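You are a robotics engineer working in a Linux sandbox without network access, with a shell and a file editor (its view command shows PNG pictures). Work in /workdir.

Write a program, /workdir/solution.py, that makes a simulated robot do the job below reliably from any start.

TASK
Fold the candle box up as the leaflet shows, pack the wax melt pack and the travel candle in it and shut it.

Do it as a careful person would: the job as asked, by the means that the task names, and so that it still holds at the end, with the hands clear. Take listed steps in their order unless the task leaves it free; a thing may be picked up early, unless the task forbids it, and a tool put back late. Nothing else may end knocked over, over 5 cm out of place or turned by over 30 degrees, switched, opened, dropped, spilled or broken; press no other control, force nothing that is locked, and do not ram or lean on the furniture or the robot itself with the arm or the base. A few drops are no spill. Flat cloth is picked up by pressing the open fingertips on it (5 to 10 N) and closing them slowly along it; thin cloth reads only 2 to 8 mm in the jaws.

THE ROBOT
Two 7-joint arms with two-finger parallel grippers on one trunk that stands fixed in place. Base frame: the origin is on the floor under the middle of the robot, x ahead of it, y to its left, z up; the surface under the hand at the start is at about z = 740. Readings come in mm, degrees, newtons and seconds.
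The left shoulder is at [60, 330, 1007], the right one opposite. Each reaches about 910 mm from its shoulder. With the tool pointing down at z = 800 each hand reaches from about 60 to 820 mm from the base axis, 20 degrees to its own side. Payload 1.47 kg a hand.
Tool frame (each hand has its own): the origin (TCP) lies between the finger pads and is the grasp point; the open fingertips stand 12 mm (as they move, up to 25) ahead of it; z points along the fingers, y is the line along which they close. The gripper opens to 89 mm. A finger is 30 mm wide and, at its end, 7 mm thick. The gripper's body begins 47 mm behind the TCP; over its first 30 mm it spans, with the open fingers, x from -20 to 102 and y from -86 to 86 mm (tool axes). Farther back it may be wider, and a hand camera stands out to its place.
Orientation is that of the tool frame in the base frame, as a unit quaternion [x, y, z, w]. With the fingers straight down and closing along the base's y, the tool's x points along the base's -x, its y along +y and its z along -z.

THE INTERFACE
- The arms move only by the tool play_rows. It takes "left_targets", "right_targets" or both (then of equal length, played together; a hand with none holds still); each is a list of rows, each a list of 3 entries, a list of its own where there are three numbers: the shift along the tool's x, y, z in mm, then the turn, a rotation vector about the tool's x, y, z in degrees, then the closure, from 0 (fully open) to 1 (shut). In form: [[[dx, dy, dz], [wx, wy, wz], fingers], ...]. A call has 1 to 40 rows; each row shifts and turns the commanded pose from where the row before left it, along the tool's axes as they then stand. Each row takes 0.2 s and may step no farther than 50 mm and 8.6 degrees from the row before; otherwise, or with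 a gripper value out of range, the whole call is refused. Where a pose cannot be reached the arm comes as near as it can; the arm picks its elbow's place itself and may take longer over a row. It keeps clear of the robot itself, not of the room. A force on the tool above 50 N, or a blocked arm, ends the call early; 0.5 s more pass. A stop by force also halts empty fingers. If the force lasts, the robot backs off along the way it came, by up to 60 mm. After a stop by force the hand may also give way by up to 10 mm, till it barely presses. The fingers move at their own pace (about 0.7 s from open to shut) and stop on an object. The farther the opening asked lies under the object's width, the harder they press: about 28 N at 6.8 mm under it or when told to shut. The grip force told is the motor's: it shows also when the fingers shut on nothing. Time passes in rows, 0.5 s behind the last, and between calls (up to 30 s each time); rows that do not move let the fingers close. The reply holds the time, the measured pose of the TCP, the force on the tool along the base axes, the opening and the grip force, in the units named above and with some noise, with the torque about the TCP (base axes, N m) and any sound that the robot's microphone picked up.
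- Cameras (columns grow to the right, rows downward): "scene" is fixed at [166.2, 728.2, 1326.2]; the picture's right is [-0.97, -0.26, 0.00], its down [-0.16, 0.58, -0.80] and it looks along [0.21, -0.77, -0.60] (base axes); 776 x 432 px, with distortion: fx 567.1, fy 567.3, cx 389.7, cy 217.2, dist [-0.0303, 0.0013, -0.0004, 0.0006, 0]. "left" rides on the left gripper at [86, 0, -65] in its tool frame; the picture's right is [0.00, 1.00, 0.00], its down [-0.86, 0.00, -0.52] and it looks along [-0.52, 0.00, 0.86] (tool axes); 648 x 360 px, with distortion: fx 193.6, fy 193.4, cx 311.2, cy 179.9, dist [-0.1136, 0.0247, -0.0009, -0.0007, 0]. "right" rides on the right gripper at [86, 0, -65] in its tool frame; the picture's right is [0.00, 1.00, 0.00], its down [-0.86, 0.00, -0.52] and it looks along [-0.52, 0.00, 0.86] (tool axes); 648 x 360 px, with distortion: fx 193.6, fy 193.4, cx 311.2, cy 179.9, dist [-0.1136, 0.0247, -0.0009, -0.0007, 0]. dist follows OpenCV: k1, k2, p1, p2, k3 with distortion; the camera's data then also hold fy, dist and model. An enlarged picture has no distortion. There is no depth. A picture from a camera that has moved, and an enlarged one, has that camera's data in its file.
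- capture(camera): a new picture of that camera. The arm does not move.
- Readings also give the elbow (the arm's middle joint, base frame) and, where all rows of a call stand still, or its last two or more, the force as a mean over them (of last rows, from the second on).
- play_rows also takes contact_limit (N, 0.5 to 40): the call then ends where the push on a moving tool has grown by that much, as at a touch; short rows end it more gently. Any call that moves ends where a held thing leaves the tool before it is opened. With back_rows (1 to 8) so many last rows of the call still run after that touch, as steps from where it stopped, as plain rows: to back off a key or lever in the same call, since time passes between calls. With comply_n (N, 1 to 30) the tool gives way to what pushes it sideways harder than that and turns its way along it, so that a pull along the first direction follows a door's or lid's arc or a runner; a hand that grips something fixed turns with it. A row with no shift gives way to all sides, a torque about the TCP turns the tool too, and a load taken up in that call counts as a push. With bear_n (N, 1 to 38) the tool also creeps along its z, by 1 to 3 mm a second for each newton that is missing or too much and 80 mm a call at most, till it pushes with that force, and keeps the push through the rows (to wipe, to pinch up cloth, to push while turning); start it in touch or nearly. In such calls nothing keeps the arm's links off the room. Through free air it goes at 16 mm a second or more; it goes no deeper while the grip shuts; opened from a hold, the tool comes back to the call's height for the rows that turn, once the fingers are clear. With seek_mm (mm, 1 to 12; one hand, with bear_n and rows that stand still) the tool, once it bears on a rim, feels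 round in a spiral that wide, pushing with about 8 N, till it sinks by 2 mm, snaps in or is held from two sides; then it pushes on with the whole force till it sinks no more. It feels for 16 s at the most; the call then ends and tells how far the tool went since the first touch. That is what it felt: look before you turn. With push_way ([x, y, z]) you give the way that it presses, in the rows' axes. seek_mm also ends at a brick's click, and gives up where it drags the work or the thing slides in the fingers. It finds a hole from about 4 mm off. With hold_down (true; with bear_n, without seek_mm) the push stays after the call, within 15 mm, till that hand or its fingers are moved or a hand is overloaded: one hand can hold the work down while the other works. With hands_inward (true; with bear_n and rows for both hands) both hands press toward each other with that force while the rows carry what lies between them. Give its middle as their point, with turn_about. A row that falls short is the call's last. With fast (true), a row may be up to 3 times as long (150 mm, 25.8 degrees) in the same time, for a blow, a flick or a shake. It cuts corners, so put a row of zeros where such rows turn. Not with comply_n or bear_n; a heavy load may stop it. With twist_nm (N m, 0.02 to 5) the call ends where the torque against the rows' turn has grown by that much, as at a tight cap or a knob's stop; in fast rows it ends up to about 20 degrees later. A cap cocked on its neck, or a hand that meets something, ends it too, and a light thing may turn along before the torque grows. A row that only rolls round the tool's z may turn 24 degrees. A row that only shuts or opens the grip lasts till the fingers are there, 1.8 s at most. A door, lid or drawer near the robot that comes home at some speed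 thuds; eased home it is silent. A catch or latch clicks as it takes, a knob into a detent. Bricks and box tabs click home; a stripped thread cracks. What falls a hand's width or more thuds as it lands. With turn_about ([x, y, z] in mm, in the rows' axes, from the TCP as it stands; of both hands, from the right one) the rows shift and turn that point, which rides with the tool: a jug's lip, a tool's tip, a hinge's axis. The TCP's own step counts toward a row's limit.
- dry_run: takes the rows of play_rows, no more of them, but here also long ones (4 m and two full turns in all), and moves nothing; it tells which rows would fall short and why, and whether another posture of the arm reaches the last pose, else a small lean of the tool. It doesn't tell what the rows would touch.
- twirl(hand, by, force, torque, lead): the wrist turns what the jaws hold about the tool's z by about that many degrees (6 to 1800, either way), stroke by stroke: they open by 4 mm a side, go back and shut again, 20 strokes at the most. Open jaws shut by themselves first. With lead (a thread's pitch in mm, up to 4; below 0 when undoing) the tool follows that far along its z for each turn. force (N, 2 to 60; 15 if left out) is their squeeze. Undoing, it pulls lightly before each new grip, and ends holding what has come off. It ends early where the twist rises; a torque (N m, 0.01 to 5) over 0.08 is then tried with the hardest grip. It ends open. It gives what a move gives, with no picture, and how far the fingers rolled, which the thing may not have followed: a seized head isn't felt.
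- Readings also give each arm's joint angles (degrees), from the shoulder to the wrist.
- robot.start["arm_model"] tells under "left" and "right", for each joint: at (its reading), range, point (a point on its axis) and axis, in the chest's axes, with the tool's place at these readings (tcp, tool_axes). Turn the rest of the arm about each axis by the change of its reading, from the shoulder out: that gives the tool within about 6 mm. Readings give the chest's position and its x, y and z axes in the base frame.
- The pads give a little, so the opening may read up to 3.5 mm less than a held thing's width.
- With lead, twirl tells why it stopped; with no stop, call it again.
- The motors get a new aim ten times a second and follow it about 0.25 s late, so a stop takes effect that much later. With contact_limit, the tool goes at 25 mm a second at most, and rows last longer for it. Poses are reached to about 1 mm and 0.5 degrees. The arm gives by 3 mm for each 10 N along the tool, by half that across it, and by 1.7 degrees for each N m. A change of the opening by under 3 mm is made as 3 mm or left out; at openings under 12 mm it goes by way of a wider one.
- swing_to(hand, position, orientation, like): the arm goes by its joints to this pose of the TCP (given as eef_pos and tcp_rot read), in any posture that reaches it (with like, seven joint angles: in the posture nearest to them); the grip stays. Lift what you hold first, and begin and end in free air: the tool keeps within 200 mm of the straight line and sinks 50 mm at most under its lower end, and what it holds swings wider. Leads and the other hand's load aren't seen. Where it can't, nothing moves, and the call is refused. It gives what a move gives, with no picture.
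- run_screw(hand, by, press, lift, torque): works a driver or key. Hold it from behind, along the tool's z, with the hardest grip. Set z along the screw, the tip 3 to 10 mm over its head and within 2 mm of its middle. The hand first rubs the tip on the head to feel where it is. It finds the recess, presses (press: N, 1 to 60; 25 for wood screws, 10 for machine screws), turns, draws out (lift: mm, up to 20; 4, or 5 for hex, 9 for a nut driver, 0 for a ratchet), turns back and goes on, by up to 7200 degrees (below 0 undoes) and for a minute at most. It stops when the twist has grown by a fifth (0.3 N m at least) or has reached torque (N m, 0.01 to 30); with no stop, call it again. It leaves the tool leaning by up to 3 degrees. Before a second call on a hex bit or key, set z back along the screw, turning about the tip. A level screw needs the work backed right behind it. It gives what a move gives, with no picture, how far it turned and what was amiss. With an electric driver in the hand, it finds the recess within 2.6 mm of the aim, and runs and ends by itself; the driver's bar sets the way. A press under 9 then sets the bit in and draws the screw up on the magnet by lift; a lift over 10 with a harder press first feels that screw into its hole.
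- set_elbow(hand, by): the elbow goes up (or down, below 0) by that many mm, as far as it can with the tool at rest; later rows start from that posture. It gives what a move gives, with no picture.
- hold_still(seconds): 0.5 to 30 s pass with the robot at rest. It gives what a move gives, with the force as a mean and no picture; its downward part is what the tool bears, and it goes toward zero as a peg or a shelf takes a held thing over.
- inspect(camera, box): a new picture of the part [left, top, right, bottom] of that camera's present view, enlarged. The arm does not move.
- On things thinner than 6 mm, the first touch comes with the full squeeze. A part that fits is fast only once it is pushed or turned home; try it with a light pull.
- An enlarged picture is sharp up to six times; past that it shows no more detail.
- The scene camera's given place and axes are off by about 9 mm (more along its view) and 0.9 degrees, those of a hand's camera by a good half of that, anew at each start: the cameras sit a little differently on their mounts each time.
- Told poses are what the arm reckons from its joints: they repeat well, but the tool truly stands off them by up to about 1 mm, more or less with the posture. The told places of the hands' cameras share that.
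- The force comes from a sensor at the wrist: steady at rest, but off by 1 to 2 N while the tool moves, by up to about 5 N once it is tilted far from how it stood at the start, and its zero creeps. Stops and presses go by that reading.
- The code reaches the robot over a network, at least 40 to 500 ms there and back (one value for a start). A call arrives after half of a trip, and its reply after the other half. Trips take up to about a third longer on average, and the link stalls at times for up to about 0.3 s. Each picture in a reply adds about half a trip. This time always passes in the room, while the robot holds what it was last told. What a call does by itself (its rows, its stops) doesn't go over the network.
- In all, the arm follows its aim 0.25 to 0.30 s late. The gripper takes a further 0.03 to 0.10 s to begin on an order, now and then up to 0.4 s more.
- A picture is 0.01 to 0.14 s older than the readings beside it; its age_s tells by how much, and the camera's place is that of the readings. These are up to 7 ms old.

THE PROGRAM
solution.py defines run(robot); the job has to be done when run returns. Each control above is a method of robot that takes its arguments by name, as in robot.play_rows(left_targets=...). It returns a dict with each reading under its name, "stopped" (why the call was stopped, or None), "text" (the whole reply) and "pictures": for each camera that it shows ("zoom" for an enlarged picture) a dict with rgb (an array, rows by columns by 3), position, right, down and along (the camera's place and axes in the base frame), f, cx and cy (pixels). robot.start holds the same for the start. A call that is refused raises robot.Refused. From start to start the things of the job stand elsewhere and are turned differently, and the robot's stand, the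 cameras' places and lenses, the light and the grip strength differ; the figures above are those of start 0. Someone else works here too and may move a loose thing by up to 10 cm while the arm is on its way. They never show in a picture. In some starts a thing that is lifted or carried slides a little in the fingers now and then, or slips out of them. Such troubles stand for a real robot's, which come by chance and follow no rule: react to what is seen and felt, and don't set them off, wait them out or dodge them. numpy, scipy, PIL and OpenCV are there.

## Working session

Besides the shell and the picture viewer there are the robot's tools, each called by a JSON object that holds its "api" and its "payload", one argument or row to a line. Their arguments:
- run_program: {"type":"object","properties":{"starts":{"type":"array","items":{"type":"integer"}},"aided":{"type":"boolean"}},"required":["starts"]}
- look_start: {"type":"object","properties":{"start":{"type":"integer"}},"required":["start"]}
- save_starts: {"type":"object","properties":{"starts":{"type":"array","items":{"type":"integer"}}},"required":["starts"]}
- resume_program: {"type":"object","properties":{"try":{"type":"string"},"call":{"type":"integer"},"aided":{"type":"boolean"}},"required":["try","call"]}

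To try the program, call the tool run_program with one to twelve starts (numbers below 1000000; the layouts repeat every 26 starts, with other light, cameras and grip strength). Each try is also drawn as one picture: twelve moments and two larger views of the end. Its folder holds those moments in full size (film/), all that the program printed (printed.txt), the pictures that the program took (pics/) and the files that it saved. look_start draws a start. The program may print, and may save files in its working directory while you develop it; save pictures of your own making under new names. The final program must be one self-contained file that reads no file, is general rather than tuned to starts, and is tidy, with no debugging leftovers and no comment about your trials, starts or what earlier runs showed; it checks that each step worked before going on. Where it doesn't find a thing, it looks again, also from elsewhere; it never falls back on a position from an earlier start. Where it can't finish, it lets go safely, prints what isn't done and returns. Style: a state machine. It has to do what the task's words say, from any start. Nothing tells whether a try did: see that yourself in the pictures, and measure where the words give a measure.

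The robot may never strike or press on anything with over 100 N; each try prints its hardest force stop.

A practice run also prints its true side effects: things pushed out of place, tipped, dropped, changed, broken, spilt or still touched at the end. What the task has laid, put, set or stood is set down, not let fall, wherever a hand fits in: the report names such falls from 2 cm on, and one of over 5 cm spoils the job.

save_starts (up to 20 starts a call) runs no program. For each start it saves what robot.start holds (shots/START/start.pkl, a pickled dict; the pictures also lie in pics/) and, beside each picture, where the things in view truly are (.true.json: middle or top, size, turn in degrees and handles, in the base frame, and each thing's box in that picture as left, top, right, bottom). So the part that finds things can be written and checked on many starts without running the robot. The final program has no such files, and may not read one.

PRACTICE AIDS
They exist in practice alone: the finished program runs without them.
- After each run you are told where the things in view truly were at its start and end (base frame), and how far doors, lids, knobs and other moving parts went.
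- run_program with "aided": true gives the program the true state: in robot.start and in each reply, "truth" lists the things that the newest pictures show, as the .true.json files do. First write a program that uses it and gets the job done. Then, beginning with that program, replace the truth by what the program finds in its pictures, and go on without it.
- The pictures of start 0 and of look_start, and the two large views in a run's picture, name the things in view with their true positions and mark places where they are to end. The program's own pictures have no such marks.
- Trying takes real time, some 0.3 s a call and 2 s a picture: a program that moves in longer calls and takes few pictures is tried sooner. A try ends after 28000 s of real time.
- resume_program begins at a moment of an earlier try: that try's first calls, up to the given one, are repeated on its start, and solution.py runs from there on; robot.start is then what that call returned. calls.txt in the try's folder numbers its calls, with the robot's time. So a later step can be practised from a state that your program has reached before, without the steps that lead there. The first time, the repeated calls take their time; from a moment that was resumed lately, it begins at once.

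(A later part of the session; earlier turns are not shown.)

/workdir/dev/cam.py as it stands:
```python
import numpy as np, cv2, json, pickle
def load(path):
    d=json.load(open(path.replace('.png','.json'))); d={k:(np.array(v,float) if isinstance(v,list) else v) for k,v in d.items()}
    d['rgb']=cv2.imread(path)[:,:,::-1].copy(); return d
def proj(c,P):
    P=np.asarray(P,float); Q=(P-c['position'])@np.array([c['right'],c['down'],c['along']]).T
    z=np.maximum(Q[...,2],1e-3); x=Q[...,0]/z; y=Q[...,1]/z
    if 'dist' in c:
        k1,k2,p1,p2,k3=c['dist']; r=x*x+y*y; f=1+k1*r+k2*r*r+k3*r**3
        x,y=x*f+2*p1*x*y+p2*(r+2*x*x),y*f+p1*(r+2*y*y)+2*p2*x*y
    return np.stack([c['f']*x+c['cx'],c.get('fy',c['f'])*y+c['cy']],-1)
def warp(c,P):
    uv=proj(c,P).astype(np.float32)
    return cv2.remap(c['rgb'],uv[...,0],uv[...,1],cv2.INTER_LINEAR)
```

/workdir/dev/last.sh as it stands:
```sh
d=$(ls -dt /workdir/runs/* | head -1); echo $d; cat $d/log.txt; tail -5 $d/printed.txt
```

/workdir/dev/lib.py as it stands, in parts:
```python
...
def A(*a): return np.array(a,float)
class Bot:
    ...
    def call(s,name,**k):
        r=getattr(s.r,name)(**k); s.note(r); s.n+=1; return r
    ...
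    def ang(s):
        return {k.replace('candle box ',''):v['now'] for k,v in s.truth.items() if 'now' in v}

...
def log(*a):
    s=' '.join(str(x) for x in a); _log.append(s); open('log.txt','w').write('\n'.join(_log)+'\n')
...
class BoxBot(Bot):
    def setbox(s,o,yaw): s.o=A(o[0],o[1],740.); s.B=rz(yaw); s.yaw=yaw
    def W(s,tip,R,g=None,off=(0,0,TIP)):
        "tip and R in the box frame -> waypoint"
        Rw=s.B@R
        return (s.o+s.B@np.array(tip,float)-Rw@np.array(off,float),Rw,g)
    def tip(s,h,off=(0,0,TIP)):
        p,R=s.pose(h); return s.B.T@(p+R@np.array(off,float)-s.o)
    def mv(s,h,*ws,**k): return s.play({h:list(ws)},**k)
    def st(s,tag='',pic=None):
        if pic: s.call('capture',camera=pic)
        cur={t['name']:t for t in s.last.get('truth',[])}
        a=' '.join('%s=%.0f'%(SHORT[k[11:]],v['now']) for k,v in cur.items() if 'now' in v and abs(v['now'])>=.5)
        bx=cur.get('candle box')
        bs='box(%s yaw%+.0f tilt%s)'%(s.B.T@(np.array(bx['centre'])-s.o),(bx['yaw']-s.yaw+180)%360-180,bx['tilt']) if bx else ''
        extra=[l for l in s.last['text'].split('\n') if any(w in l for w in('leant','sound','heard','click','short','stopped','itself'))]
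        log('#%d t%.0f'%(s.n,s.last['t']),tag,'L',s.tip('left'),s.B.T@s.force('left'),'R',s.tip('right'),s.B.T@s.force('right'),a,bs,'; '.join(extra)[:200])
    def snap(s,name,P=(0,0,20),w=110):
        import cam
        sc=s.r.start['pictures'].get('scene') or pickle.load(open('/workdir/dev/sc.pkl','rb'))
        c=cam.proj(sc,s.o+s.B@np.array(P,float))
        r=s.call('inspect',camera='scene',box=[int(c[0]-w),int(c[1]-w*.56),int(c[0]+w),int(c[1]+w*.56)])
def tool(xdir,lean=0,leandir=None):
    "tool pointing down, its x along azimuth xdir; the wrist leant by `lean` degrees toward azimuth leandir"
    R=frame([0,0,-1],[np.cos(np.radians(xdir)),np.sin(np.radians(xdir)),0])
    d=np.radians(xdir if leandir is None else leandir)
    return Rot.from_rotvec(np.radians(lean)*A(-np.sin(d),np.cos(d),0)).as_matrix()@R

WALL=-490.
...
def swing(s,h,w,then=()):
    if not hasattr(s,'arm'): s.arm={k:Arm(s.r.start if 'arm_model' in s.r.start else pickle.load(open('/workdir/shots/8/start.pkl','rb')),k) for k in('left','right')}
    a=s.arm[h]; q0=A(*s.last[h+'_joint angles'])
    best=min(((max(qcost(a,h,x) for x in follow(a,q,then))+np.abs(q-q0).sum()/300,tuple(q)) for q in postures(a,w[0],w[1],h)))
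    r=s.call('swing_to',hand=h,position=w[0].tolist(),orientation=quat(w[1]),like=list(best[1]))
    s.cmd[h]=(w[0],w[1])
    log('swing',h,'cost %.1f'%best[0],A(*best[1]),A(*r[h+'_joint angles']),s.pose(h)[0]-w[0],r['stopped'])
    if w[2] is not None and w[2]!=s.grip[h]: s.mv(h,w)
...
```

{"api": "run_program", "payload": {
  "starts": [8],
  "aided": true
}}

```text
start 8: the program ran to its end; ended at 45 s after 26 calls; force stops 0; side effects: candle box is still touched; picture: runs/007_start8/film.png
truly, at the start (base frame, mm): candle box middle [436.0, -4.0, 741.0], turned 170.0 degrees; wax melt pack middle [610.0, -216.0, 752.0], turned 137.0 degrees; candle box inside top [436.0, -6.0, 743.0], turned 170.0 degrees; travel candle middle [617.0, 73.0, 754.0], turned -82.0 degrees; candle box lid middle [407.0, -164.0, 741.0], turned to -0.0 degrees (shut 90.0, open 0.0); candle box lid flap middle [393.0, -237.0, 741.0], turned to 0.0 degrees (shut 90.0, open 0.0); candle box left lid wing middle [484.0, -181.0, 741.0], turned to 0.0 degrees (shut 90.0, open 0.0); candle box right lid wing middle [329.0, -152.0, 741.0], turned to 0.0 degrees (shut 90.0, open 0.0); candle box back wall middle [421.0, -87.0, 741.0], turned to -0.0 degrees (shut 90.0, open 0.0); candle box left back ear middle [508.0, -102.0, 741.0], turned to 0.0 degrees (shut 90.0, open 0.0); yellow t-shirt middle [440.0, 286.0, 768.0], its own corners (two of the hem, then the upper outer ends) [[377.0, 304.0, 742.0], [406.0, 217.0, 742.0], [436.0, 190.0, 741.0], [396.0, 368.0, 741.0]], the middle of its top edge [540.0, 265.0, 742.0], 20% lying open; candle box right back ear middle [334.0, -70.0, 741.0], turned to 0.0 degrees (shut 90.0, open 0.0); candle box inner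 wall middle [459.0, 123.0, 741.0], turned to 0.0 degrees (shut 90.0, open 0.0); candle box wall top middle [455.0, 101.0, 741.0], turned to 0.0 degrees (shut 90.0, open 0.0); candle box right front ear middle [364.0, 95.0, 741.0], turned to -0.0 degrees (shut 90.0, open 0.0); candle box front wall middle [451.0, 78.0, 741.0], turned to -0.0 degrees (shut 90.0, open 0.0)
truly, at the end (base frame, mm): candle box middle [437.0, -6.0, 741.0], turned 169.0 degrees; wax melt pack middle [610.0, -216.0, 752.0], turned 137.0 degrees; candle box inside top [437.0, -7.0, 743.0], turned 169.0 degrees; travel candle middle [617.0, 73.0, 754.0], turned -82.0 degrees; candle box front wall middle [453.0, 77.0, 742.0], turned to 0.0 degrees (shut 90.0, open 0.0); candle box right side middle [350.0, 11.0, 742.0], turned to 0.0 degrees (shut 90.0, open 0.0); candle box right back ear middle [335.0, -71.0, 742.0], turned to 0.0 degrees (shut 90.0, open 0.0); candle box wall top middle [457.0, 99.0, 742.0], turned to -0.0 degrees (shut 90.0, open 0.0); candle box left front ear middle [540.0, 62.0, 742.0], turned to 0.0 degrees (shut 90.0, open 0.0); candle box left side middle [525.0, -22.0, 742.0], turned to 0.0 degrees (shut 90.0, open 0.0); candle box inner wall middle [461.0, 121.0, 742.0], turned to -0.0 degrees (shut 90.0, open 0.0); candle box right front ear middle [366.0, 94.0, 742.0], turned to 0.0 degrees (shut 90.0, open 0.0); candle box back wall middle [422.0, -88.0, 741.0], turned to -0.0 degrees (shut 90.0, open 0.0); candle box right lid wing middle [330.0, -153.0, 741.0], turned to -0.0 degrees (shut 90.0, open 0.0); candle box left back ear middle [509.0, -103.0, 742.0], turned to 0.0 degrees (shut 90.0, open 0.0); candle box lid middle [408.0, -165.0, 741.0], turned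 to 0.0 degrees (shut 90.0, open 0.0)
truly, parts that move: candle box lid turns from 90 (shut) to 0 (open) degrees: -0 at the start, -0 to -0 on the way, 0 at the end; candle box lid flap turns from 90 (shut) to 0 (open) degrees: 0 at the start, 0 to 0 on the way, 0 at the end; candle box left lid wing turns from 90 (shut) to 0 (open) degrees: 0 at the start, 0 to 0 on the way, 0 at the end; candle box right lid wing turns from 90 (shut) to 0 (open) degrees: 0 at the start, 0 to 0 on the way, -0 at the end; candle box back wall turns from 90 (shut) to 0 (open) degrees: -0 at the start, -0 to -0 on the way, -0 at the end; candle box left back ear turns from 90 (shut) to 0 (open) degrees: 0 at the start, 0 to 0 on the way, 0 at the end; candle box right back ear turns from 90 (shut) to 0 (open) degrees: 0 at the start, 0 to 0 on the way, 0 at the end; candle box inner wall turns from 90 (shut) to 0 (open) degrees: 0 at the start, 0 to 0 on the way, -0 at the end
```

```bash
sh /workdir/dev/last.sh
```

```text
/workdir/runs/007_start8
swing right cost 2.1 [-13.9 -45.1  48.2 141.8  33.2  74.8 115. ] [-13.4 -44.5  47.8 141.8  32.8  74.3 115.6] [ 0.4 -0.   0.1] None
swing left cost 1.1 [ 22.2  -1.9  -3.7 122.   23.1  59.1  86.3] [ 18.9  -1.8  -0.4 122.1  23.2  59.   86.2] [-0.1 -0.2 -0.5] None
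#6 t20 touch L [-20.1 -35.3   7.8] [-0.3 -0.1  0.8] R [124.6 119.9 200.2] [0. 0. 0.]  box([-0.9 -0.5  2. ] yaw+0 tilt0) stopped in row 1 (left hand): the force on the tool changed by as much as was asked; the commanded pose now lies on the row's line, as far along as the tool got
#7 t21 hold L [-20.9 -34.5   7.6] [ 2.2 -1.1  7.2] R [124.8 119.8 200.3] [0.1 0.  0. ]  box([-1.1  0.5  1. ] yaw-1 tilt0) 
#8 t24 over L [-21.1 -34.2   7.5] [ 2.6 -2.2  9.2] R [121.6  34.1   8.1] [-0.  -0.3  0. ]  box([-1.1  0.5  1. ] yaw-1 tilt0) 
#9 t27 table L [-21.2 -34.1   7.5] [ 2.6 -2.2  9.5] R [121.8  34.1   0. ] [ 0.2 -0.2  0.1]  box([-1.1  0.5  1. ] yaw-1 tilt0) stopped in row 11 (right hand): the force on the tool changed by as much as was asked; the commanded pose now lies on the row's line, as far along as the tool got
#10 t28 table L [-21.2 -34.1   7.5] [ 2.7 -1.9  9.5] R [121.9  34.9  -0.1] [0.  0.  0.1]  box([-1.1  0.5  1. ] yaw-1 tilt0) 
#11 t29 x117 L [-21.2 -34.1   7.5] [ 2.6 -2.2  9.6] R [116.7  34.6   0. ] [0.1 0.  0. ]  box([-1.1  0.5  1. ] yaw-1 tilt0) 
#12 t30 x116 L [-21.3 -34.1   7.5] [ 2.8 -2.2  9.7] R [116.   34.7   0. ] [-0.   0.1  0.1]  box([-1.1  0.5  1. ] yaw-1 tilt0) 
#13 t32 x115 L [-21.3 -34.1   7.5] [ 2.7 -2.3  9.7] R [115.2  34.4   0.3] [-0.   0.1  0.1]  box([-1.1  0.5  1. ] yaw-1 tilt0) 
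#14 t33 x114 L [-21.3 -34.1   7.5] [ 2.8 -2.   9.6] R [113.9  35.4   0.2] [-0.   0.2  0.1]  box([-1.1  0.5  1. ] yaw-1 tilt0) 
#15 t34 x113.5 L [-21.3 -34.    7.5] [ 2.5 -2.1  9.5] R [114.   35.3   0.2] [-0.   0.1  0.1]  box([-1.3  1.5  1. ] yaw-1 tilt0) 
#16 t35 a3 L [-21.3 -34.    7.6] [ 2.5 -2.1  9.4] R [113.   35.2   2.5] [-0.1  0.1  0. ]  box([-1.3  1.5  1. ] yaw-1 tilt0) 
#17 t36 a6 L [-21.3 -34.    7.6] [ 2.5 -1.9  9.4] R [113.6  35.4   4.4] [0. 0. 0.]  box([-1.3  1.5  1. ] yaw-1 tilt0) 
#19 t38 a10 L [-21.3 -34.    7.6] [ 2.7 -2.2  9.7] R [112.8  35.1   6.6] [-0.1 -0.1 -0.6]  box([-1.3  1.5  1. ] yaw-1 tilt0) 
#20 t39 a15 L [-21.3 -34.    7.6] [ 2.2 -2.   9.3] R [111.8  34.8  10.4] [-0.2 -0.  -0.2]  box([-1.3  1.5  1. ] yaw-1 tilt0) 
#21 t40 a20 L [-21.2 -33.8   7.5] [ 2.4 -1.8  9.1] R [111.   34.6  13.5] [-0.1  0.1 -0.2]  box([-1.3  1.5  1. ] yaw-1 tilt0) 
#22 t42 a25 L [-21.2 -33.8   7.6] [ 2.2 -1.7  9.3] R [110.1  34.4  16.5] [-0.2  0.1 -0.2]  box([-1.3  1.5  1. ] yaw-1 tilt0) 
#23 t43 a30 L [-21.2 -33.8   7.6] [ 2.6 -1.9  9.4] R [108.3  34.5  19.7] [-0.   0.1 -0.1]  box([-1.3  1.5  1. ] yaw-1 tilt0) 
#25 t44 a40 L [-21.2 -33.8   7.5] [ 2.1 -1.8  8.8] R [105.3  35.5  25.3] [-0.1 -0.  -0.1]  box([-1.3  1.5  1. ] yaw-1 tilt0) 
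```

```bash
cd /workdir
cat > solution.py <<'E'
import sys; sys.path.insert(0,'/workdir/dev')
from lib import *
def run(robot):
    b=BoxBot(robot); b.setbox([436,-4.3],169.6)
    RL=tool(-90,20); RR=tool(90,0)
    b.swing('right',b.W([125,120,200],RR,1),[b.W([122,35,8],RR,1)])
    b.swing('left',b.W([-20,-120,200],RL,1),[b.W([-20,-35,20],RL,1)])
    b.mv('left',b.W([-20,-35,14],RL,1))
    b.mv('left',b.W([-20,-35,0],RL,1),contact_limit=8,step=1); b.st('touch')
    b.mv('right',b.W([122,35,60],RR,1),b.W([122,35,5],RR,1))
    b.mv('right',b.W([122,35,0.3],RR,1)); b.st('table')
    b.mv('right',b.W([108,35,0.3],RR,1),contact_limit=2,step=1); b.st('edge')
    x0=b.tip('right')[0]
    way=(RR.T@A(-1,0,0)).tolist()
    for a in (2,5,10,15,20,30):
        t=b.tip('right')
        b.mv('right',b.W([t[0],35,39.5*np.sin(np.radians(a))],RR,1),bear_n=4,push_way=way,step=1); b.st('a%g'%a,'scene' if a in (10,30) else None)
    b.snap('x',(60,0,20))
    log(b.last['text'])
E
```

```text
(no output)
```

{"api": "run_program", "payload": {
  "starts": [8],
  "aided": true
}}

```text
start 8: the program ran to its end; ended at 41 s after 18 calls; force stops 0; side effects: candle box is still touched; picture: runs/008_start8/film.png
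truly, at the start (base frame, mm): candle box middle [436.0, -4.0, 741.0], turned 170.0 degrees; wax melt pack middle [610.0, -216.0, 752.0], turned 137.0 degrees; candle box inside top [436.0, -6.0, 743.0], turned 170.0 degrees; travel candle middle [617.0, 73.0, 754.0], turned -82.0 degrees; candle box lid middle [407.0, -164.0, 741.0], turned to -0.0 degrees (shut 90.0, open 0.0); candle box lid flap middle [393.0, -237.0, 741.0], turned to 0.0 degrees (shut 90.0, open 0.0); candle box left lid wing middle [484.0, -181.0, 741.0], turned to 0.0 degrees (shut 90.0, open 0.0); candle box right lid wing middle [329.0, -152.0, 741.0], turned to 0.0 degrees (shut 90.0, open 0.0); candle box back wall middle [421.0, -87.0, 741.0], turned to -0.0 degrees (shut 90.0, open 0.0); candle box left back ear middle [508.0, -102.0, 741.0], turned to 0.0 degrees (shut 90.0, open 0.0); yellow t-shirt middle [440.0, 286.0, 768.0], its own corners (two of the hem, then the upper outer ends) [[377.0, 304.0, 742.0], [406.0, 217.0, 742.0], [436.0, 190.0, 741.0], [396.0, 368.0, 741.0]], the middle of its top edge [540.0, 265.0, 742.0], 20% lying open; candle box right back ear middle [334.0, -70.0, 741.0], turned to 0.0 degrees (shut 90.0, open 0.0); candle box inner wall middle [459.0, 123.0, 741.0], turned to 0.0 degrees (shut 90.0, open 0.0); candle box wall top middle [455.0, 101.0, 741.0], turned to 0.0 degrees (shut 90.0, open 0.0); candle box right front ear middle [364.0, 95.0, 741.0], turned to -0.0 degrees (shut 90.0, open 0.0); candle box front wall middle [451.0, 78.0, 741.0], turned to -0.0 degrees (shut 90.0, open 0.0)
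truly, at the end (base frame, mm): candle box middle [442.0, -6.0, 742.0], turned 170.0 degrees; wax melt pack middle [610.0, -216.0, 752.0], turned 137.0 degrees; candle box inside top [441.0, -7.0, 743.0], turned 170.0 degrees; travel candle middle [617.0, 73.0, 754.0], turned -82.0 degrees; candle box front wall middle [457.0, 77.0, 742.0], turned to 0.0 degrees (shut 90.0, open 0.0); candle box right side middle [355.0, 10.0, 741.0], turned to -0.0 degrees (shut 90.0, open 0.0); candle box right back ear middle [340.0, -72.0, 742.0], turned to 0.1 degrees (shut 90.0, open 0.0); candle box wall top middle [461.0, 99.0, 742.0], turned to -0.0 degrees (shut 90.0, open 0.0); candle box left front ear middle [544.0, 62.0, 742.0], turned to 0.0 degrees (shut 90.0, open 0.0); candle box left side middle [529.0, -22.0, 742.0], turned to 0.0 degrees (shut 90.0, open 0.0); candle box inner wall middle [465.0, 121.0, 742.0], turned to -0.0 degrees (shut 90.0, open 0.0); candle box back wall middle [427.0, -88.0, 741.0], turned to -0.0 degrees (shut 90.0, open 0.0); candle box right front ear middle [370.0, 94.0, 742.0], turned to 0.0 degrees (shut 90.0, open 0.0); candle box right lid wing middle [335.0, -154.0, 741.0], turned to 0.0 degrees (shut 90.0, open 0.0); candle box left back ear middle [514.0, -103.0, 742.0], turned to 0.0 degrees (shut 90.0, open 0.0); candle box lid middle [413.0, -165.0, 741.0], turned to 0.0 degrees (shut 90.0, open 0.0)
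truly, parts that move: candle box lid turns from 90 (shut) to 0 (open) degrees: -0 at the start, -0 to -0 on the way, 0 at the end; candle box lid flap turns from 90 (shut) to 0 (open) degrees: 0 at the start, 0 to 0 on the way, 0 at the end; candle box left lid wing turns from 90 (shut) to 0 (open) degrees: 0 at the start, 0 to 0 on the way, 0 at the end; candle box right lid wing turns from 90 (shut) to 0 (open) degrees: 0 at the start, 0 to 0 on the way, 0 at the end; candle box back wall turns from 90 (shut) to 0 (open) degrees: -0 at the start, -0 to -0 on the way, -0 at the end; candle box left back ear turns from 90 (shut) to 0 (open) degrees: 0 at the start, 0 to 0 on the way, 0 at the end; candle box right back ear turns from 90 (shut) to 0 (open) degrees: 0 at the start, 0 to 0.1 on the way, 0.1 at the end; candle box inner wall turns from 90 (shut) to 0 (open) degrees: 0 at the start, 0 to 0 on the way, -0 at the end
```

```bash
sh /workdir/dev/last.sh
```

```text
/workdir/runs/008_start8
swing right cost 2.1 [-13.9 -45.1  48.2 141.8  33.2  74.8 115. ] [-13.4 -44.5  47.8 141.8  32.8  74.3 115.6] [ 0.4 -0.   0.1] None
swing left cost 1.1 [ 22.2  -1.9  -3.7 122.   23.1  59.1  86.3] [ 18.9  -1.8  -0.4 122.1  23.2  59.   86.2] [-0.1 -0.2 -0.5] None
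#6 t21 touch L [-20.5 -35.1   7.8] [0.2 0.2 0.9] R [124.6 119.9 200.2] [-0.1  0.2  0.1]  box([ 0.1 -0.3  2. ] yaw+0 tilt0) stopped in row 12 (left hand): the force on the tool changed by as much as was asked; the commanded pose now lies on the row's line, as far along as the tool got
#8 t25 table L [-20.5 -35.2   7.8] [0.4 0.2 1. ] R [122.2  34.5   1.5] [-0.1 -0.1  0.1]  box([-0.1  0.7  2. ] yaw-1 tilt0) 
#9 t28 edge L [-20.4 -35.1   7.8] [-0.1  0.5  0.6] R [112.   33.9   2.2] [-0.9 -0.5  1.8]  box([-1.1  0.5  2. ] yaw+0 tilt0) stopped in row 11 (right hand): the force on the tool changed by as much as was asked; the commanded pose now lies on the row's line, as far along as the tool got
#10 t30 a2 L [-20.5 -35.2   7.9] [-0.2  0.5  0.2] R [109.3  34.8   0.8] [ 0.9 -0.8  2.1]  box([-4.1 -0.   2. ] yaw+0 tilt0) 
#11 t31 a5 L [-20.6 -35.2   7.9] [-0.1  0.4  0.2] R [106.4  35.4   2.4] [0.6 0.3 0.6]  box([-5.2  0.8  2. ] yaw+0 tilt0) 
#13 t33 a10 L [-20.5 -35.2   7.9] [0.1 0.6 0.3] R [98.4 34.6  7.2] [-0.1 -0.  -0.2]  box([-6.2  0.6  2. ] yaw+0 tilt0) 
#14 t36 a15 L [-20.5 -35.2   7.9] [0.  0.4 0.4] R [91.8 34.6 10.7] [-0.   0.2 -0.1]  box([-6.2  0.6  2. ] yaw+0 tilt0) 
#15 t37 a20 L [-20.6 -35.2   7.9] [0.  0.4 0.6] R [85.9 35.6 13.4] [-0.   0.2  0.1]  box([-6.2  0.6  2. ] yaw+0 tilt0) 
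#17 t40 a30 L [-20.5 -35.2   7.9] [0.2 0.4 0.4] R [73.7 34.2 19.6] [-0.2 -0.  -0.1]  box([-6.2  0.6  2. ] yaw+0 tilt0) 
3.51 times; it has an f, cx and cy of its own
```

```bash
cd /workdir; cat > solution.py <<'E'
import sys; sys.path.insert(0,'/workdir/dev')
from lib import *
def run(robot):
    b=BoxBot(robot); b.setbox([436,-4.3],169.6)
    RL=tool(-90,20); RR=tool(90,0)
    b.swing('right',b.W([125,120,200],RR,1),[b.W([122,35,8],RR,1)])
    b.swing('left',b.W([-20,-120,200],RL,1),[b.W([-20,-35,20],RL,1)])
    b.mv('left',b.W([-20,-35,14],RL,1))
    b.mv('left',b.W([-20,-35,0],RL,1),contact_limit=3,step=1); b.st('touch')
    b.mv('left',(*b.cmd['left'],1),bear_n=15,hold_down=True,push_way=(RL.T@A(0,0,-1)).tolist()); b.st('hold')
    b.mv('right',b.W([122,35,60],RR,1),b.W([122,35,5],RR,1))
    b.mv('right',b.W([122,35,-3],RR,1),contact_limit=2,step=1); b.st('table')
    z0=b.tip('right')[2]
    b.mv('right',b.W([108,35,z0],RR,1),contact_limit=3,step=1); b.st('edge')
    x0=b.tip('right')[0]
    way=(RR.T@A(-1,0,0)).tolist()
    for a in (0,2,5,10,15,20,30):
        t=b.tip('right')
        b.mv('right',b.W([t[0],35,z0+39.5*np.sin(np.radians(a))],RR,1),bear_n=5,push_way=way,step=1); b.st('a%g'%a,'scene' if a in (10,30) else None)
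    b.snap('x',(60,0,20))
E
```

```text
(no output)
```

{"api": "run_program", "payload": {
  "starts": [8],
  "aided": true
}}

```text
start 8: the program ran to its end; ended at 45 s after 20 calls; force stops 0; side effects: candle box is still touched; picture: runs/009_start8/film.png
truly, at the start (base frame, mm): candle box middle [436.0, -4.0, 741.0], turned 170.0 degrees; wax melt pack middle [610.0, -216.0, 752.0], turned 137.0 degrees; candle box inside top [436.0, -6.0, 743.0], turned 170.0 degrees; travel candle middle [617.0, 73.0, 754.0], turned -82.0 degrees; candle box lid middle [407.0, -164.0, 741.0], turned to -0.0 degrees (shut 90.0, open 0.0); candle box lid flap middle [393.0, -237.0, 741.0], turned to 0.0 degrees (shut 90.0, open 0.0); candle box left lid wing middle [484.0, -181.0, 741.0], turned to 0.0 degrees (shut 90.0, open 0.0); candle box right lid wing middle [329.0, -152.0, 741.0], turned to 0.0 degrees (shut 90.0, open 0.0); candle box back wall middle [421.0, -87.0, 741.0], turned to -0.0 degrees (shut 90.0, open 0.0); candle box left back ear middle [508.0, -102.0, 741.0], turned to 0.0 degrees (shut 90.0, open 0.0); yellow t-shirt middle [440.0, 286.0, 768.0], its own corners (two of the hem, then the upper outer ends) [[377.0, 304.0, 742.0], [406.0, 217.0, 742.0], [436.0, 190.0, 741.0], [396.0, 368.0, 741.0]], the middle of its top edge [540.0, 265.0, 742.0], 20% lying open; candle box right back ear middle [334.0, -70.0, 741.0], turned to 0.0 degrees (shut 90.0, open 0.0); candle box inner wall middle [459.0, 123.0, 741.0], turned to 0.0 degrees (shut 90.0, open 0.0); candle box wall top middle [455.0, 101.0, 741.0], turned to 0.0 degrees (shut 90.0, open 0.0); candle box right front ear middle [364.0, 95.0, 741.0], turned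 to -0.0 degrees (shut 90.0, open 0.0); candle box front wall middle [451.0, 78.0, 741.0], turned to -0.0 degrees (shut 90.0, open 0.0)
truly, at the end (base frame, mm): candle box middle [440.0, -6.0, 741.0], turned 170.0 degrees; wax melt pack middle [610.0, -216.0, 752.0], turned 137.0 degrees; candle box inside top [440.0, -8.0, 743.0], turned 170.0 degrees; travel candle middle [617.0, 73.0, 754.0], turned -82.0 degrees; candle box front wall middle [454.0, 77.0, 741.0], turned to 0.0 degrees (shut 90.0, open 0.0); candle box right side middle [353.0, 9.0, 741.0], turned to -0.0 degrees (shut 90.0, open 0.0); candle box right back ear middle [339.0, -73.0, 742.0], turned to 0.0 degrees (shut 90.0, open 0.0); candle box wall top middle [458.0, 99.0, 742.0], turned to -0.0 degrees (shut 90.0, open 0.0); candle box left front ear middle [541.0, 63.0, 742.0], turned to 0.0 degrees (shut 90.0, open 0.0); candle box left side middle [528.0, -21.0, 742.0], turned to 0.0 degrees (shut 90.0, open 0.0); candle box inner wall middle [462.0, 122.0, 742.0], turned to -0.0 degrees (shut 90.0, open 0.0); candle box back wall middle [426.0, -89.0, 741.0], turned to -0.0 degrees (shut 90.0, open 0.0); candle box right front ear middle [367.0, 92.0, 742.0], turned to 0.0 degrees (shut 90.0, open 0.0); candle box right lid wing middle [335.0, -155.0, 742.0], turned to -0.0 degrees (shut 90.0, open 0.0); candle box left back ear middle [514.0, -102.0, 742.0], turned to 0.0 degrees (shut 90.0, open 0.0); candle box lid middle [413.0, -166.0, 741.0], turned to 0.0 degrees (shut 90.0, open 0.0)
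truly, parts that move: candle box lid turns from 90 (shut) to 0 (open) degrees: -0 at the start, -0 to -0 on the way, 0 at the end; candle box lid flap turns from 90 (shut) to 0 (open) degrees: 0 at the start, 0 to 0 on the way, 0 at the end; candle box left lid wing turns from 90 (shut) to 0 (open) degrees: 0 at the start, 0 to 0 on the way, 0 at the end; candle box right lid wing turns from 90 (shut) to 0 (open) degrees: 0 at the start, 0 to 0 on the way, -0 at the end; candle box back wall turns from 90 (shut) to 0 (open) degrees: -0 at the start, -0 to -0 on the way, -0 at the end; candle box left back ear turns from 90 (shut) to 0 (open) degrees: 0 at the start, 0 to 0 on the way, 0 at the end; candle box right back ear turns from 90 (shut) to 0 (open) degrees: 0 at the start, 0 to 0 on the way, 0 at the end; candle box inner wall turns from 90 (shut) to 0 (open) degrees: 0 at the start, 0 to 0 on the way, -0 at the end
```

```bash
sh /workdir/dev/last.sh | cut -c1-200
```

```text
/workdir/runs/009_start8
swing right cost 2.1 [-13.9 -45.1  48.2 141.8  33.2  74.8 115. ] [-12.7 -44.3  47.5 142.   32.4  74.  115.7] [-0.2 -0.2 -0.4] None
swing left cost 1.1 [ 22.2  -1.9  -3.7 122.   23.1  59.1  86.3] [ 18.9  -2.   -0.4 122.1  23.1  59.1  86.4] [-0.3  0.2  0.3] None
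#6 t21 touch L [-20.1 -35.2   7.8] [-0.3  0.7  0.6] R [125.2 120.1 199.7] [-0.1  0.1  0. ]  box([ 0.1 -0.3  2. ] yaw+0 tilt0) stopped in row 10 (left hand): the force on the tool changed by as much as
#7 t22 hold L [-20.5 -35.1   7.4] [ 4.3 -1.  11.6] R [125.4 120.1 199.8] [0. 0. 0.]  box([ 0.1 -0.3  1. ] yaw+0 tilt0) 
#9 t27 table L [-21.  -34.8   7.3] [ 4.8 -1.7 14.1] R [122.4  34.9   0. ] [0.2 0.  0.2]  box([-1.1  0.5  1. ] yaw+0 tilt0) stopped in row 7 (right hand): the force on the tool changed by as much as wa
#10 t30 edge L [-21.4 -34.9   7.2] [ 4.9 -1.8 15.6] R [112.5  34.    0. ] [ 0.1 -0.1  0.1]  box([-1.1  0.5  1. ] yaw+0 tilt0) stopped in row 12 (right hand): the force on the tool changed by as much a
#11 t32 a0 L [-22.4 -34.5   7.3] [ 2.9 -1.4 14.3] R [110.   35.9  -0.4] [3.2 0.9 0.4]  box([-3.3  1.1  1. ] yaw+0 tilt0) 
#12 t33 a2 L [-22.7 -34.5   7.3] [ 2.2 -1.1 13.7] R [109.5  35.9   0.6] [ 3.1  1.2 -0.6] RS=1 box([-3.3  1.1  1. ] yaw+0 tilt0) 
#13 t35 a5 L [-23.5 -34.6   7.3] [ 2.6 -1.  15.7] R [106.8  34.1   4.1] [-0.   0.1 -0.1]  box([-4.2  0.9  1. ] yaw+1 tilt0) 
#15 t36 a10 L [-23.5 -34.6   7.3] [ 2.  -0.6 15.1] R [99.5 35.1  7.2] [0. 0. 0.]  box([-4.2  0.9  1. ] yaw+0 tilt0) 
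#16 t39 a15 L [-23.5 -34.6   7.3] [ 1.9 -0.6 14.9] R [91.4 35.2 10.2] [-0.   0.2  0. ]  box([-4.2  0.9  1. ] yaw+0 tilt0) 
#17 t41 a20 L [-23.5 -34.6   7.3] [ 2.  -0.5 15.1] R [81.9 35.2 13.6] [0.  0.  0.1]  box([-4.2  0.9  1. ] yaw+0 tilt0) 
#19 t43 a30 L [-23.5 -34.6   7.3] [ 2.3 -0.5 15.2] R [67.3 34.5 19.5] [-0.1  0.2 -0.1]  box([-4.2  0.9  1. ] yaw+0 tilt0) 
```

```bash
cd /workdir; cat >> dev/lib.py <<'E'
def tipz(w): return -29.8+np.sqrt(55**2-(w/2-8.9)**2)
def G(w): return float(np.clip(1-w/88.8,0,1))
def sind(a): return np.sin(np.radians(a))
def cosd(a): return np.cos(np.radians(a))
E
cat > solution.py <<'E'
import sys; sys.path.insert(0,'/workdir/dev')
from lib import *
def run(robot):
    b=BoxBot(robot); b.setbox([436,-4.3],169.6)
    RL=tool(-90,20); RR=tool(90,0)
    b.swing('right',b.W([125,120,200],RR,.5),[b.W([122,35,8],RR,1)])
    b.swing('left',b.W([-20,-120,200],RL,1),[b.W([-20,-35,20],RL,1)])
    b.mv('left',b.W([-20,-35,14],RL,1))
    b.mv('left',b.W([-20,-35,0],RL,1),contact_limit=3,step=1); b.st('touch')
    b.mv('left',(*b.cmd['left'],1),bear_n=15,hold_down=True,push_way=(RL.T@A(0,0,-1)).tolist()); b.st('hold')
    for lean in (6,12):
        RR=tool(90,lean,0); sg=np.sign(RR[0,1]); off=(0,sg*22.2,tipz(44.4))
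        W=lambda p:b.W(p,RR,.5,off)
        b.mv('right',W([116,35,60]),W([116,35,6]))
        b.mv('right',W([116,35,-3]),contact_limit=2,step=1); b.st('table')
        z0=b.tip('right',off)[2]; log('z0',z0)
        b.mv('right',W([100,35,z0]),contact_limit=3,step=1); b.st('edge'); log(b.tip('right',off))
        way=(RR.T@A(-1,0,0)).tolist()
        for a in (0,3,6,10,15):
            t=b.tip('right',off)
            b.mv('right',W([t[0],35,z0+39.5*sind(a)]),bear_n=5,push_way=way,step=1); b.st('a%g %s'%(a,b.tip('right',off)))
            if a and b.ang()['right side']<.5 and a>3: break
        if b.ang()['right side']>8: break
        b.mv('right',W([116,35,60]))
    b.snap('x',(60,0,20))
E
```

```text
(no output)
```

{"api": "run_program", "payload": {
  "starts": [8],
  "aided": true
}}

```text
start 8: the program ran to its end; ended at 56 s after 26 calls; force stops 0; side effects: candle box is still touched; picture: runs/010_start8/film.png
truly, at the start (base frame, mm): candle box middle [436.0, -4.0, 741.0], turned 170.0 degrees; wax melt pack middle [610.0, -216.0, 752.0], turned 137.0 degrees; candle box inside top [436.0, -6.0, 743.0], turned 170.0 degrees; travel candle middle [617.0, 73.0, 754.0], turned -82.0 degrees; candle box lid middle [407.0, -164.0, 741.0], turned to -0.0 degrees (shut 90.0, open 0.0); candle box lid flap middle [393.0, -237.0, 741.0], turned to 0.0 degrees (shut 90.0, open 0.0); candle box left lid wing middle [484.0, -181.0, 741.0], turned to 0.0 degrees (shut 90.0, open 0.0); candle box right lid wing middle [329.0, -152.0, 741.0], turned to 0.0 degrees (shut 90.0, open 0.0); candle box back wall middle [421.0, -87.0, 741.0], turned to -0.0 degrees (shut 90.0, open 0.0); candle box left back ear middle [508.0, -102.0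, 741.0], turned to 0.0 degrees (shut 90.0, open 0.0); yellow t-shirt middle [440.0, 286.0, 768.0], its own corners (two of the hem, then the upper outer ends) [[377.0, 304.0, 742.0], [406.0, 217.0, 742.0], [436.0, 190.0, 741.0], [396.0, 368.0, 741.0]], the middle of its top edge [540.0, 265.0, 742.0], 20% lying open; candle box right back ear middle [334.0, -70.0, 741.0], turned to 0.0 degrees (shut 90.0, open 0.0); candle box inner wall middle [459.0, 123.0, 741.0], turned to 0.0 degrees (shut 90.0, open 0.0); candle box wall top middle [455.0, 101.0, 741.0], turned to 0.0 degrees (shut 90.0, open 0.0); candle box right front ear middle [364.0, 95.0, 741.0], turned to -0.0 degrees (shut 90.0, open 0.0); candle box front wall middle [451.0, 78.0, 741.0], turned to -0.0 degrees (shut 90.0, open 0.0)
truly, at the end (base frame, mm): candle box middle [441.0, -6.0, 741.0], turned 170.0 degrees; wax melt pack middle [610.0, -216.0, 752.0], turned 137.0 degrees; candle box inside top [441.0, -8.0, 743.0], turned 170.0 degrees; travel candle middle [617.0, 73.0, 754.0], turned -82.0 degrees; candle box front wall middle [455.0, 77.0, 741.0], turned to 0.0 degrees (shut 90.0, open 0.0); candle box wall top middle [459.0, 99.0, 742.0], turned to -0.0 degrees (shut 90.0, open 0.0); candle box left front ear middle [542.0, 63.0, 742.0], turned to 0.0 degrees (shut 90.0, open 0.0); candle box left side middle [529.0, -21.0, 742.0], turned to 0.0 degrees (shut 90.0, open 0.0); candle box inner wall middle [463.0, 121.0, 742.0], turned to -0.0 degrees (shut 90.0, open 0.0); candle box right side middle [354.0, 9.0, 742.0], turned to 0.7 degrees (shut 90.0, open 0.0); candle box right back ear middle [340.0, -73.0, 742.0], turned to 0.0 degrees (shut 90.0, open 0.0); candle box right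 front ear middle [368.0, 92.0, 742.0], turned to 0.0 degrees (shut 90.0, open 0.0); candle box back wall middle [427.0, -89.0, 741.0], turned to 0.0 degrees (shut 90.0, open 0.0); candle box left back ear middle [515.0, -103.0, 742.0], turned to 0.0 degrees (shut 90.0, open 0.0); candle box right lid wing middle [336.0, -156.0, 742.0], turned to -0.0 degrees (shut 90.0, open 0.0); candle box lid middle [414.0, -166.0, 741.0], turned to -0.0 degrees (shut 90.0, open 0.0)
truly, parts that move: candle box lid turns from 90 (shut) to 0 (open) degrees: -0 at the start, -0 to -0 on the way, -0 at the end; candle box lid flap turns from 90 (shut) to 0 (open) degrees: 0 at the start, 0 to 0 on the way, 0 at the end; candle box left lid wing turns from 90 (shut) to 0 (open) degrees: 0 at the start, 0 to 0 on the way, 0 at the end; candle box right lid wing turns from 90 (shut) to 0 (open) degrees: 0 at the start, 0 to 0 on the way, -0 at the end; candle box back wall turns from 90 (shut) to 0 (open) degrees: -0 at the start, -0 to -0 on the way, 0 at the end; candle box left back ear turns from 90 (shut) to 0 (open) degrees: 0 at the start, 0 to 0 on the way, 0 at the end; candle box right back ear turns from 90 (shut) to 0 (open) degrees: 0 at the start, 0 to 0 on the way, 0 at the end; candle box inner wall turns from 90 (shut) to 0 (open) degrees: 0 at the start, 0 to 0 on the way, -0 at the end
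```

```bash
sh /workdir/dev/last.sh | cut -c1-170
```

```text
/workdir/runs/010_start8
swing right cost 2.1 [-13.9 -45.1  48.2 141.8  33.2  74.8 115. ] [-13.1 -44.4  47.7 141.9  32.5  74.2 115.7] [ 0.1 -0.  -0.2] None
swing left cost 1.1 [ 22.2  -1.9  -3.7 122.   23.1  59.1  86.3] [ 18.8  -1.7  -0.4 121.7  23.1  59.4  86.3] [0.6 0.1 0.3] None
#6 t21 touch L [-20.1 -35.4   8. ] [-0.3  0.5  0.4] R [124.9 119.8 200. ] [-0.   0.1  0. ]  box([ 0.1 -0.3  2. ] yaw+0 tilt0) stopped in row 10 (left hand): the force on 
#7 t22 hold L [-20.9 -35.3   7.6] [ 4.1 -1.1 11.5] R [125.1 119.8 200.1] [-0.   0.1  0.1]  box([-1.1  0.5  1. ] yaw+0 tilt0) 
#9 t27 table L [-21.  -35.2   7.4] [ 5.7 -2.  15.9] R [93.8 34.5  2.1] [0.  0.  0.1]  box([-1.1  0.5  1. ] yaw-1 tilt0) stopped in row 8 (right hand): the force on the to
z0 0.7944594145582187
#10 t31 edge L [-22.7 -34.8   7.4] [ 2.9 -1.3 13.9] R [82.2 34.6  2.5] [0.  0.  0.1]  box([-3.1  0.1  1. ] yaw+0 tilt0) stopped in row 14 (right hand): the force on the t
[104.3  34.6   1.1]
#11 t32 a0 [103.1  34.9   0.5] L [-22.7 -34.9   7.4] [ 2.9 -1.3 13.8] R [80.9 34.8  1.7] [2.5 1.1 2.3]  box([-3.1  0.1  1. ] yaw+0 tilt0) 
#12 t34 a3 [101.3  35.8   2.1] L [-23.6 -34.9   7.5] [ 1.9 -0.9 13.9] R [79.1 35.8  3.5] [ 3.6  1.  -0.7] RS=2 box([-4.2  0.9  2. ] yaw+0 tilt0) 
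#13 t35 a6 [100.5  35.5   4.1] L [-24.  -34.9   7.4] [ 1.6 -0.4 14.8] R [78.3 35.5  5.5] [ 3.5  1.5 -1.1] RS=5 box([-5.2  0.8  1. ] yaw+0 tilt0) 
#14 t37 a10 [94.7 34.2  9. ] L [-24.  -34.9   7.4] [ 1.5 -0.5 14.8] R [72.5 34.3 10.5] [-0.1  0.2 -0.1] RS=1 box([-5.2  0.8  1. ] yaw+0 tilt0) 
#15 t38 a15 [90.2 34.5 11.2] L [-24.5 -35.    7.5] [ 1.5 -0.  14.7] R [68.  34.6 12.5] [-0.3  0.3  0. ] RS=1 box([-5.2  0.8  1. ] yaw+0 tilt0) 
#18 t44 table L [-24.4 -34.9   7.5] [ 0.8  0.  14.6] R [93.7 35.6  5.1] [-0.2  0.2  0.1] RS=1 box([-5.2  0.8  1. ] yaw+0 tilt0) stopped in row 7 (right hand): the force o
z0 1.4553900112352949
#19 t46 edge L [-24.5 -34.8   7.5] [ 0.8 -0.1 14.2] R [89.5 35.   4.9] [-0.1  0.1  0.1] RS=1 box([-5.2  0.8  1. ] yaw+0 tilt0) stopped in row 8 (right hand): the force on
[111.4  35.1   1.3]
#20 t47 a0 [109.4  34.8   1.4] L [-24.5 -34.8   7.5] [ 1.  -0.1 14.8] R [87.5 34.9  5.3] [-0.1  0.2  0.3] RS=1 box([-5.2  0.8  1. ] yaw+0 tilt0) 
#21 t49 a3 [102.5  34.9   3.5] L [-24.5 -34.8   7.5] [ 1.  -0.1 15. ] R [80.6 34.8  7.1] [-0.2  0.3  0. ] RS=1 box([-5.2  0.8  1. ] yaw+0 tilt0) 
#22 t50 a6 [95.9 34.9  6.1] L [-24.5 -34.8   7.5] [ 1.3 -0.3 14.9] R [73.9 35.   9.7] [-0.3  0.2  0.2] RS=1 box([-5.2  0.8  1. ] yaw+0 tilt0) 
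#23 t52 a10 [89.4 35.2  7.5] L [-24.5 -34.8   7.5] [ 0.9 -0.1 14.6] R [67.5 35.2 11.1] [-0.3 -0.1  0.4] RS=1 box([-5.2  0.8  1. ] yaw+0 tilt0) 
#24 t54 a15 [78.3 35.2 11.4] L [-24.5 -34.8   7.5] [ 1.  -0.2 14.6] R [56.4 35.2 15.1] [-0.2 -0.   0.1] RS=1 box([-5.2  0.8  1. ] yaw+0 tilt0) 
```

```bash
cd /workdir
cat > solution.py <<'E'
import sys; sys.path.insert(0,'/workdir/dev')
from lib import *
def run(robot):
    b=BoxBot(robot); b.setbox([436,-4.3],169.6)
    lean=4
    RR=tool(90,lean,0); sg=np.sign(RR[0,1]); off=(0,sg*22.2,tipz(44.4))
    W=lambda p:b.W(p,RR,.5,off)
    for d in (3,6,9):
        b.mv('right',W([116,35,60]),W([116,35,6]))
        b.mv('right',W([116,35,-3]),contact_limit=2,step=1)
        z0=b.tip('right',off)[2]-.3
        b.mv('right',W([116,35,z0]))
        b.mv('right',W([98,35,z0]),contact_limit=2.5,step=1); b.st('edge %s'%b.tip('right',off))
        x0=b.tip('right',off)[0]
        b.mv('right',W([x0-d,35,z0]),step=2); b.st('pre %s'%b.tip('right',off))
        arc=lambda a:W([x0-39.5+39.5*cosd(a)-d*cosd(a),35,z0+39.5*sind(a)-d*sind(a)])
        b.mv('right',*[arc(a) for a in (3,6,9,12)]); b.st('a12 %s'%b.tip('right',off))
        if b.ang()['right side']<6: continue
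        b.mv('right',*[arc(a) for a in (16,20,24)]); b.st('a24 %s'%b.tip('right',off))
        b.mv('right',*[arc(a) for a in (28,32,36)]); b.st('a36 %s'%b.tip('right',off))
        t=b.tip('right',off); b.mv('right',W(t+A(20,0,0))); b.st('free')
        b.call('hold_still',seconds=5); b.st('free')
        break
    b.snap('x',(60,0,20)) if 0 else b.st('end','scene')
E
```

```text
(no output)
```

{"api": "resume_program", "payload": {
  "try": "010_start8",
  "call": 7,
  "aided": true
}}

```text
start 8: the program ran to its end; ended at 55 s after 19 calls; force stops 0; side effects: candle box is still touched; picture: runs/011_start8/film.png
truly, at the start (base frame, mm): candle box middle [436.0, -4.0, 741.0], turned 170.0 degrees; wax melt pack middle [610.0, -216.0, 752.0], turned 137.0 degrees; candle box inside top [436.0, -6.0, 743.0], turned 170.0 degrees; travel candle middle [617.0, 73.0, 754.0], turned -82.0 degrees; candle box lid middle [407.0, -164.0, 741.0], turned to -0.0 degrees (shut 90.0, open 0.0); candle box lid flap middle [393.0, -237.0, 741.0], turned to 0.0 degrees (shut 90.0, open 0.0); candle box left lid wing middle [484.0, -181.0, 741.0], turned to 0.0 degrees (shut 90.0, open 0.0); candle box right lid wing middle [329.0, -152.0, 741.0], turned to 0.0 degrees (shut 90.0, open 0.0); candle box back wall middle [421.0, -87.0, 741.0], turned to -0.0 degrees (shut 90.0, open 0.0); candle box left back ear middle [508.0, -102.0, 741.0], turned to 0.0 degrees (shut 90.0, open 0.0); yellow t-shirt middle [440.0, 286.0, 768.0], its own corners (two of the hem, then the upper outer ends) [[377.0, 304.0, 742.0], [406.0, 217.0, 742.0], [436.0, 190.0, 741.0], [396.0, 368.0, 741.0]], the middle of its top edge [540.0, 265.0, 742.0], 20%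 lying open; candle box right back ear middle [334.0, -70.0, 741.0], turned to 0.0 degrees (shut 90.0, open 0.0); candle box inner wall middle [459.0, 123.0, 741.0], turned to 0.0 degrees (shut 90.0, open 0.0); candle box wall top middle [455.0, 101.0, 741.0], turned to 0.0 degrees (shut 90.0, open 0.0); candle box right front ear middle [364.0, 95.0, 741.0], turned to -0.0 degrees (shut 90.0, open 0.0); candle box front wall middle [451.0, 78.0, 741.0], turned to -0.0 degrees (shut 90.0, open 0.0)
truly, at the end (base frame, mm): candle box middle [437.0, -5.0, 741.0], turned 169.0 degrees; wax melt pack middle [610.0, -216.0, 752.0], turned 137.0 degrees; candle box inside top [437.0, -7.0, 743.0], turned 169.0 degrees; travel candle middle [617.0, 73.0, 754.0], turned -82.0 degrees; candle box right side middle [350.0, 11.0, 742.0], turned to 0.1 degrees (shut 90.0, open 0.0); candle box front wall middle [453.0, 77.0, 741.0], turned to 0.0 degrees (shut 90.0, open 0.0); candle box right back ear middle [335.0, -70.0, 742.0], turned to 0.0 degrees (shut 90.0, open 0.0); candle box wall top middle [457.0, 100.0, 742.0], turned to -0.0 degrees (shut 90.0, open 0.0); candle box left front ear middle [540.0, 62.0, 741.0], turned to 0.0 degrees (shut 90.0, open 0.0); candle box left side middle [524.0, -21.0, 741.0], turned to 0.0 degrees (shut 90.0, open 0.0); candle box inner wall middle [461.0, 122.0, 742.0], turned to -0.0 degrees (shut 90.0, open 0.0); candle box back wall middle [422.0, -87.0, 741.0], turned to 0.0 degrees (shut 90.0, open 0.0); candle box right front ear middle [366.0, 95.0, 742.0], turned to 0.0 degrees (shut 90.0, open 0.0); candle box right lid wing middle [330.0, -153.0, 742.0], turned to -0.0 degrees (shut 90.0, open 0.0); candle box left back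 ear middle [509.0, -103.0, 742.0], turned to 0.0 degrees (shut 90.0, open 0.0); candle box lid middle [408.0, -165.0, 741.0], turned to -0.0 degrees (shut 90.0, open 0.0)
truly, parts that move: candle box lid turns from 90 (shut) to 0 (open) degrees: -0 at the start, -0 to -0 on the way, -0 at the end; candle box lid flap turns from 90 (shut) to 0 (open) degrees: 0 at the start, 0 to 0 on the way, 0 at the end; candle box left lid wing turns from 90 (shut) to 0 (open) degrees: 0 at the start, 0 to 0 on the way, 0 at the end; candle box right lid wing turns from 90 (shut) to 0 (open) degrees: 0 at the start, 0 to 0 on the way, -0 at the end; candle box back wall turns from 90 (shut) to 0 (open) degrees: -0 at the start, -0 to -0 on the way, 0 at the end; candle box left back ear turns from 90 (shut) to 0 (open) degrees: 0 at the start, 0 to 0 on the way, 0 at the end; candle box right back ear turns from 90 (shut) to 0 (open) degrees: 0 at the start, 0 to 0 on the way, 0 at the end; candle box inner wall turns from 90 (shut) to 0 (open) degrees: 0 at the start, 0 to 0 on the way, -0 at the end
```

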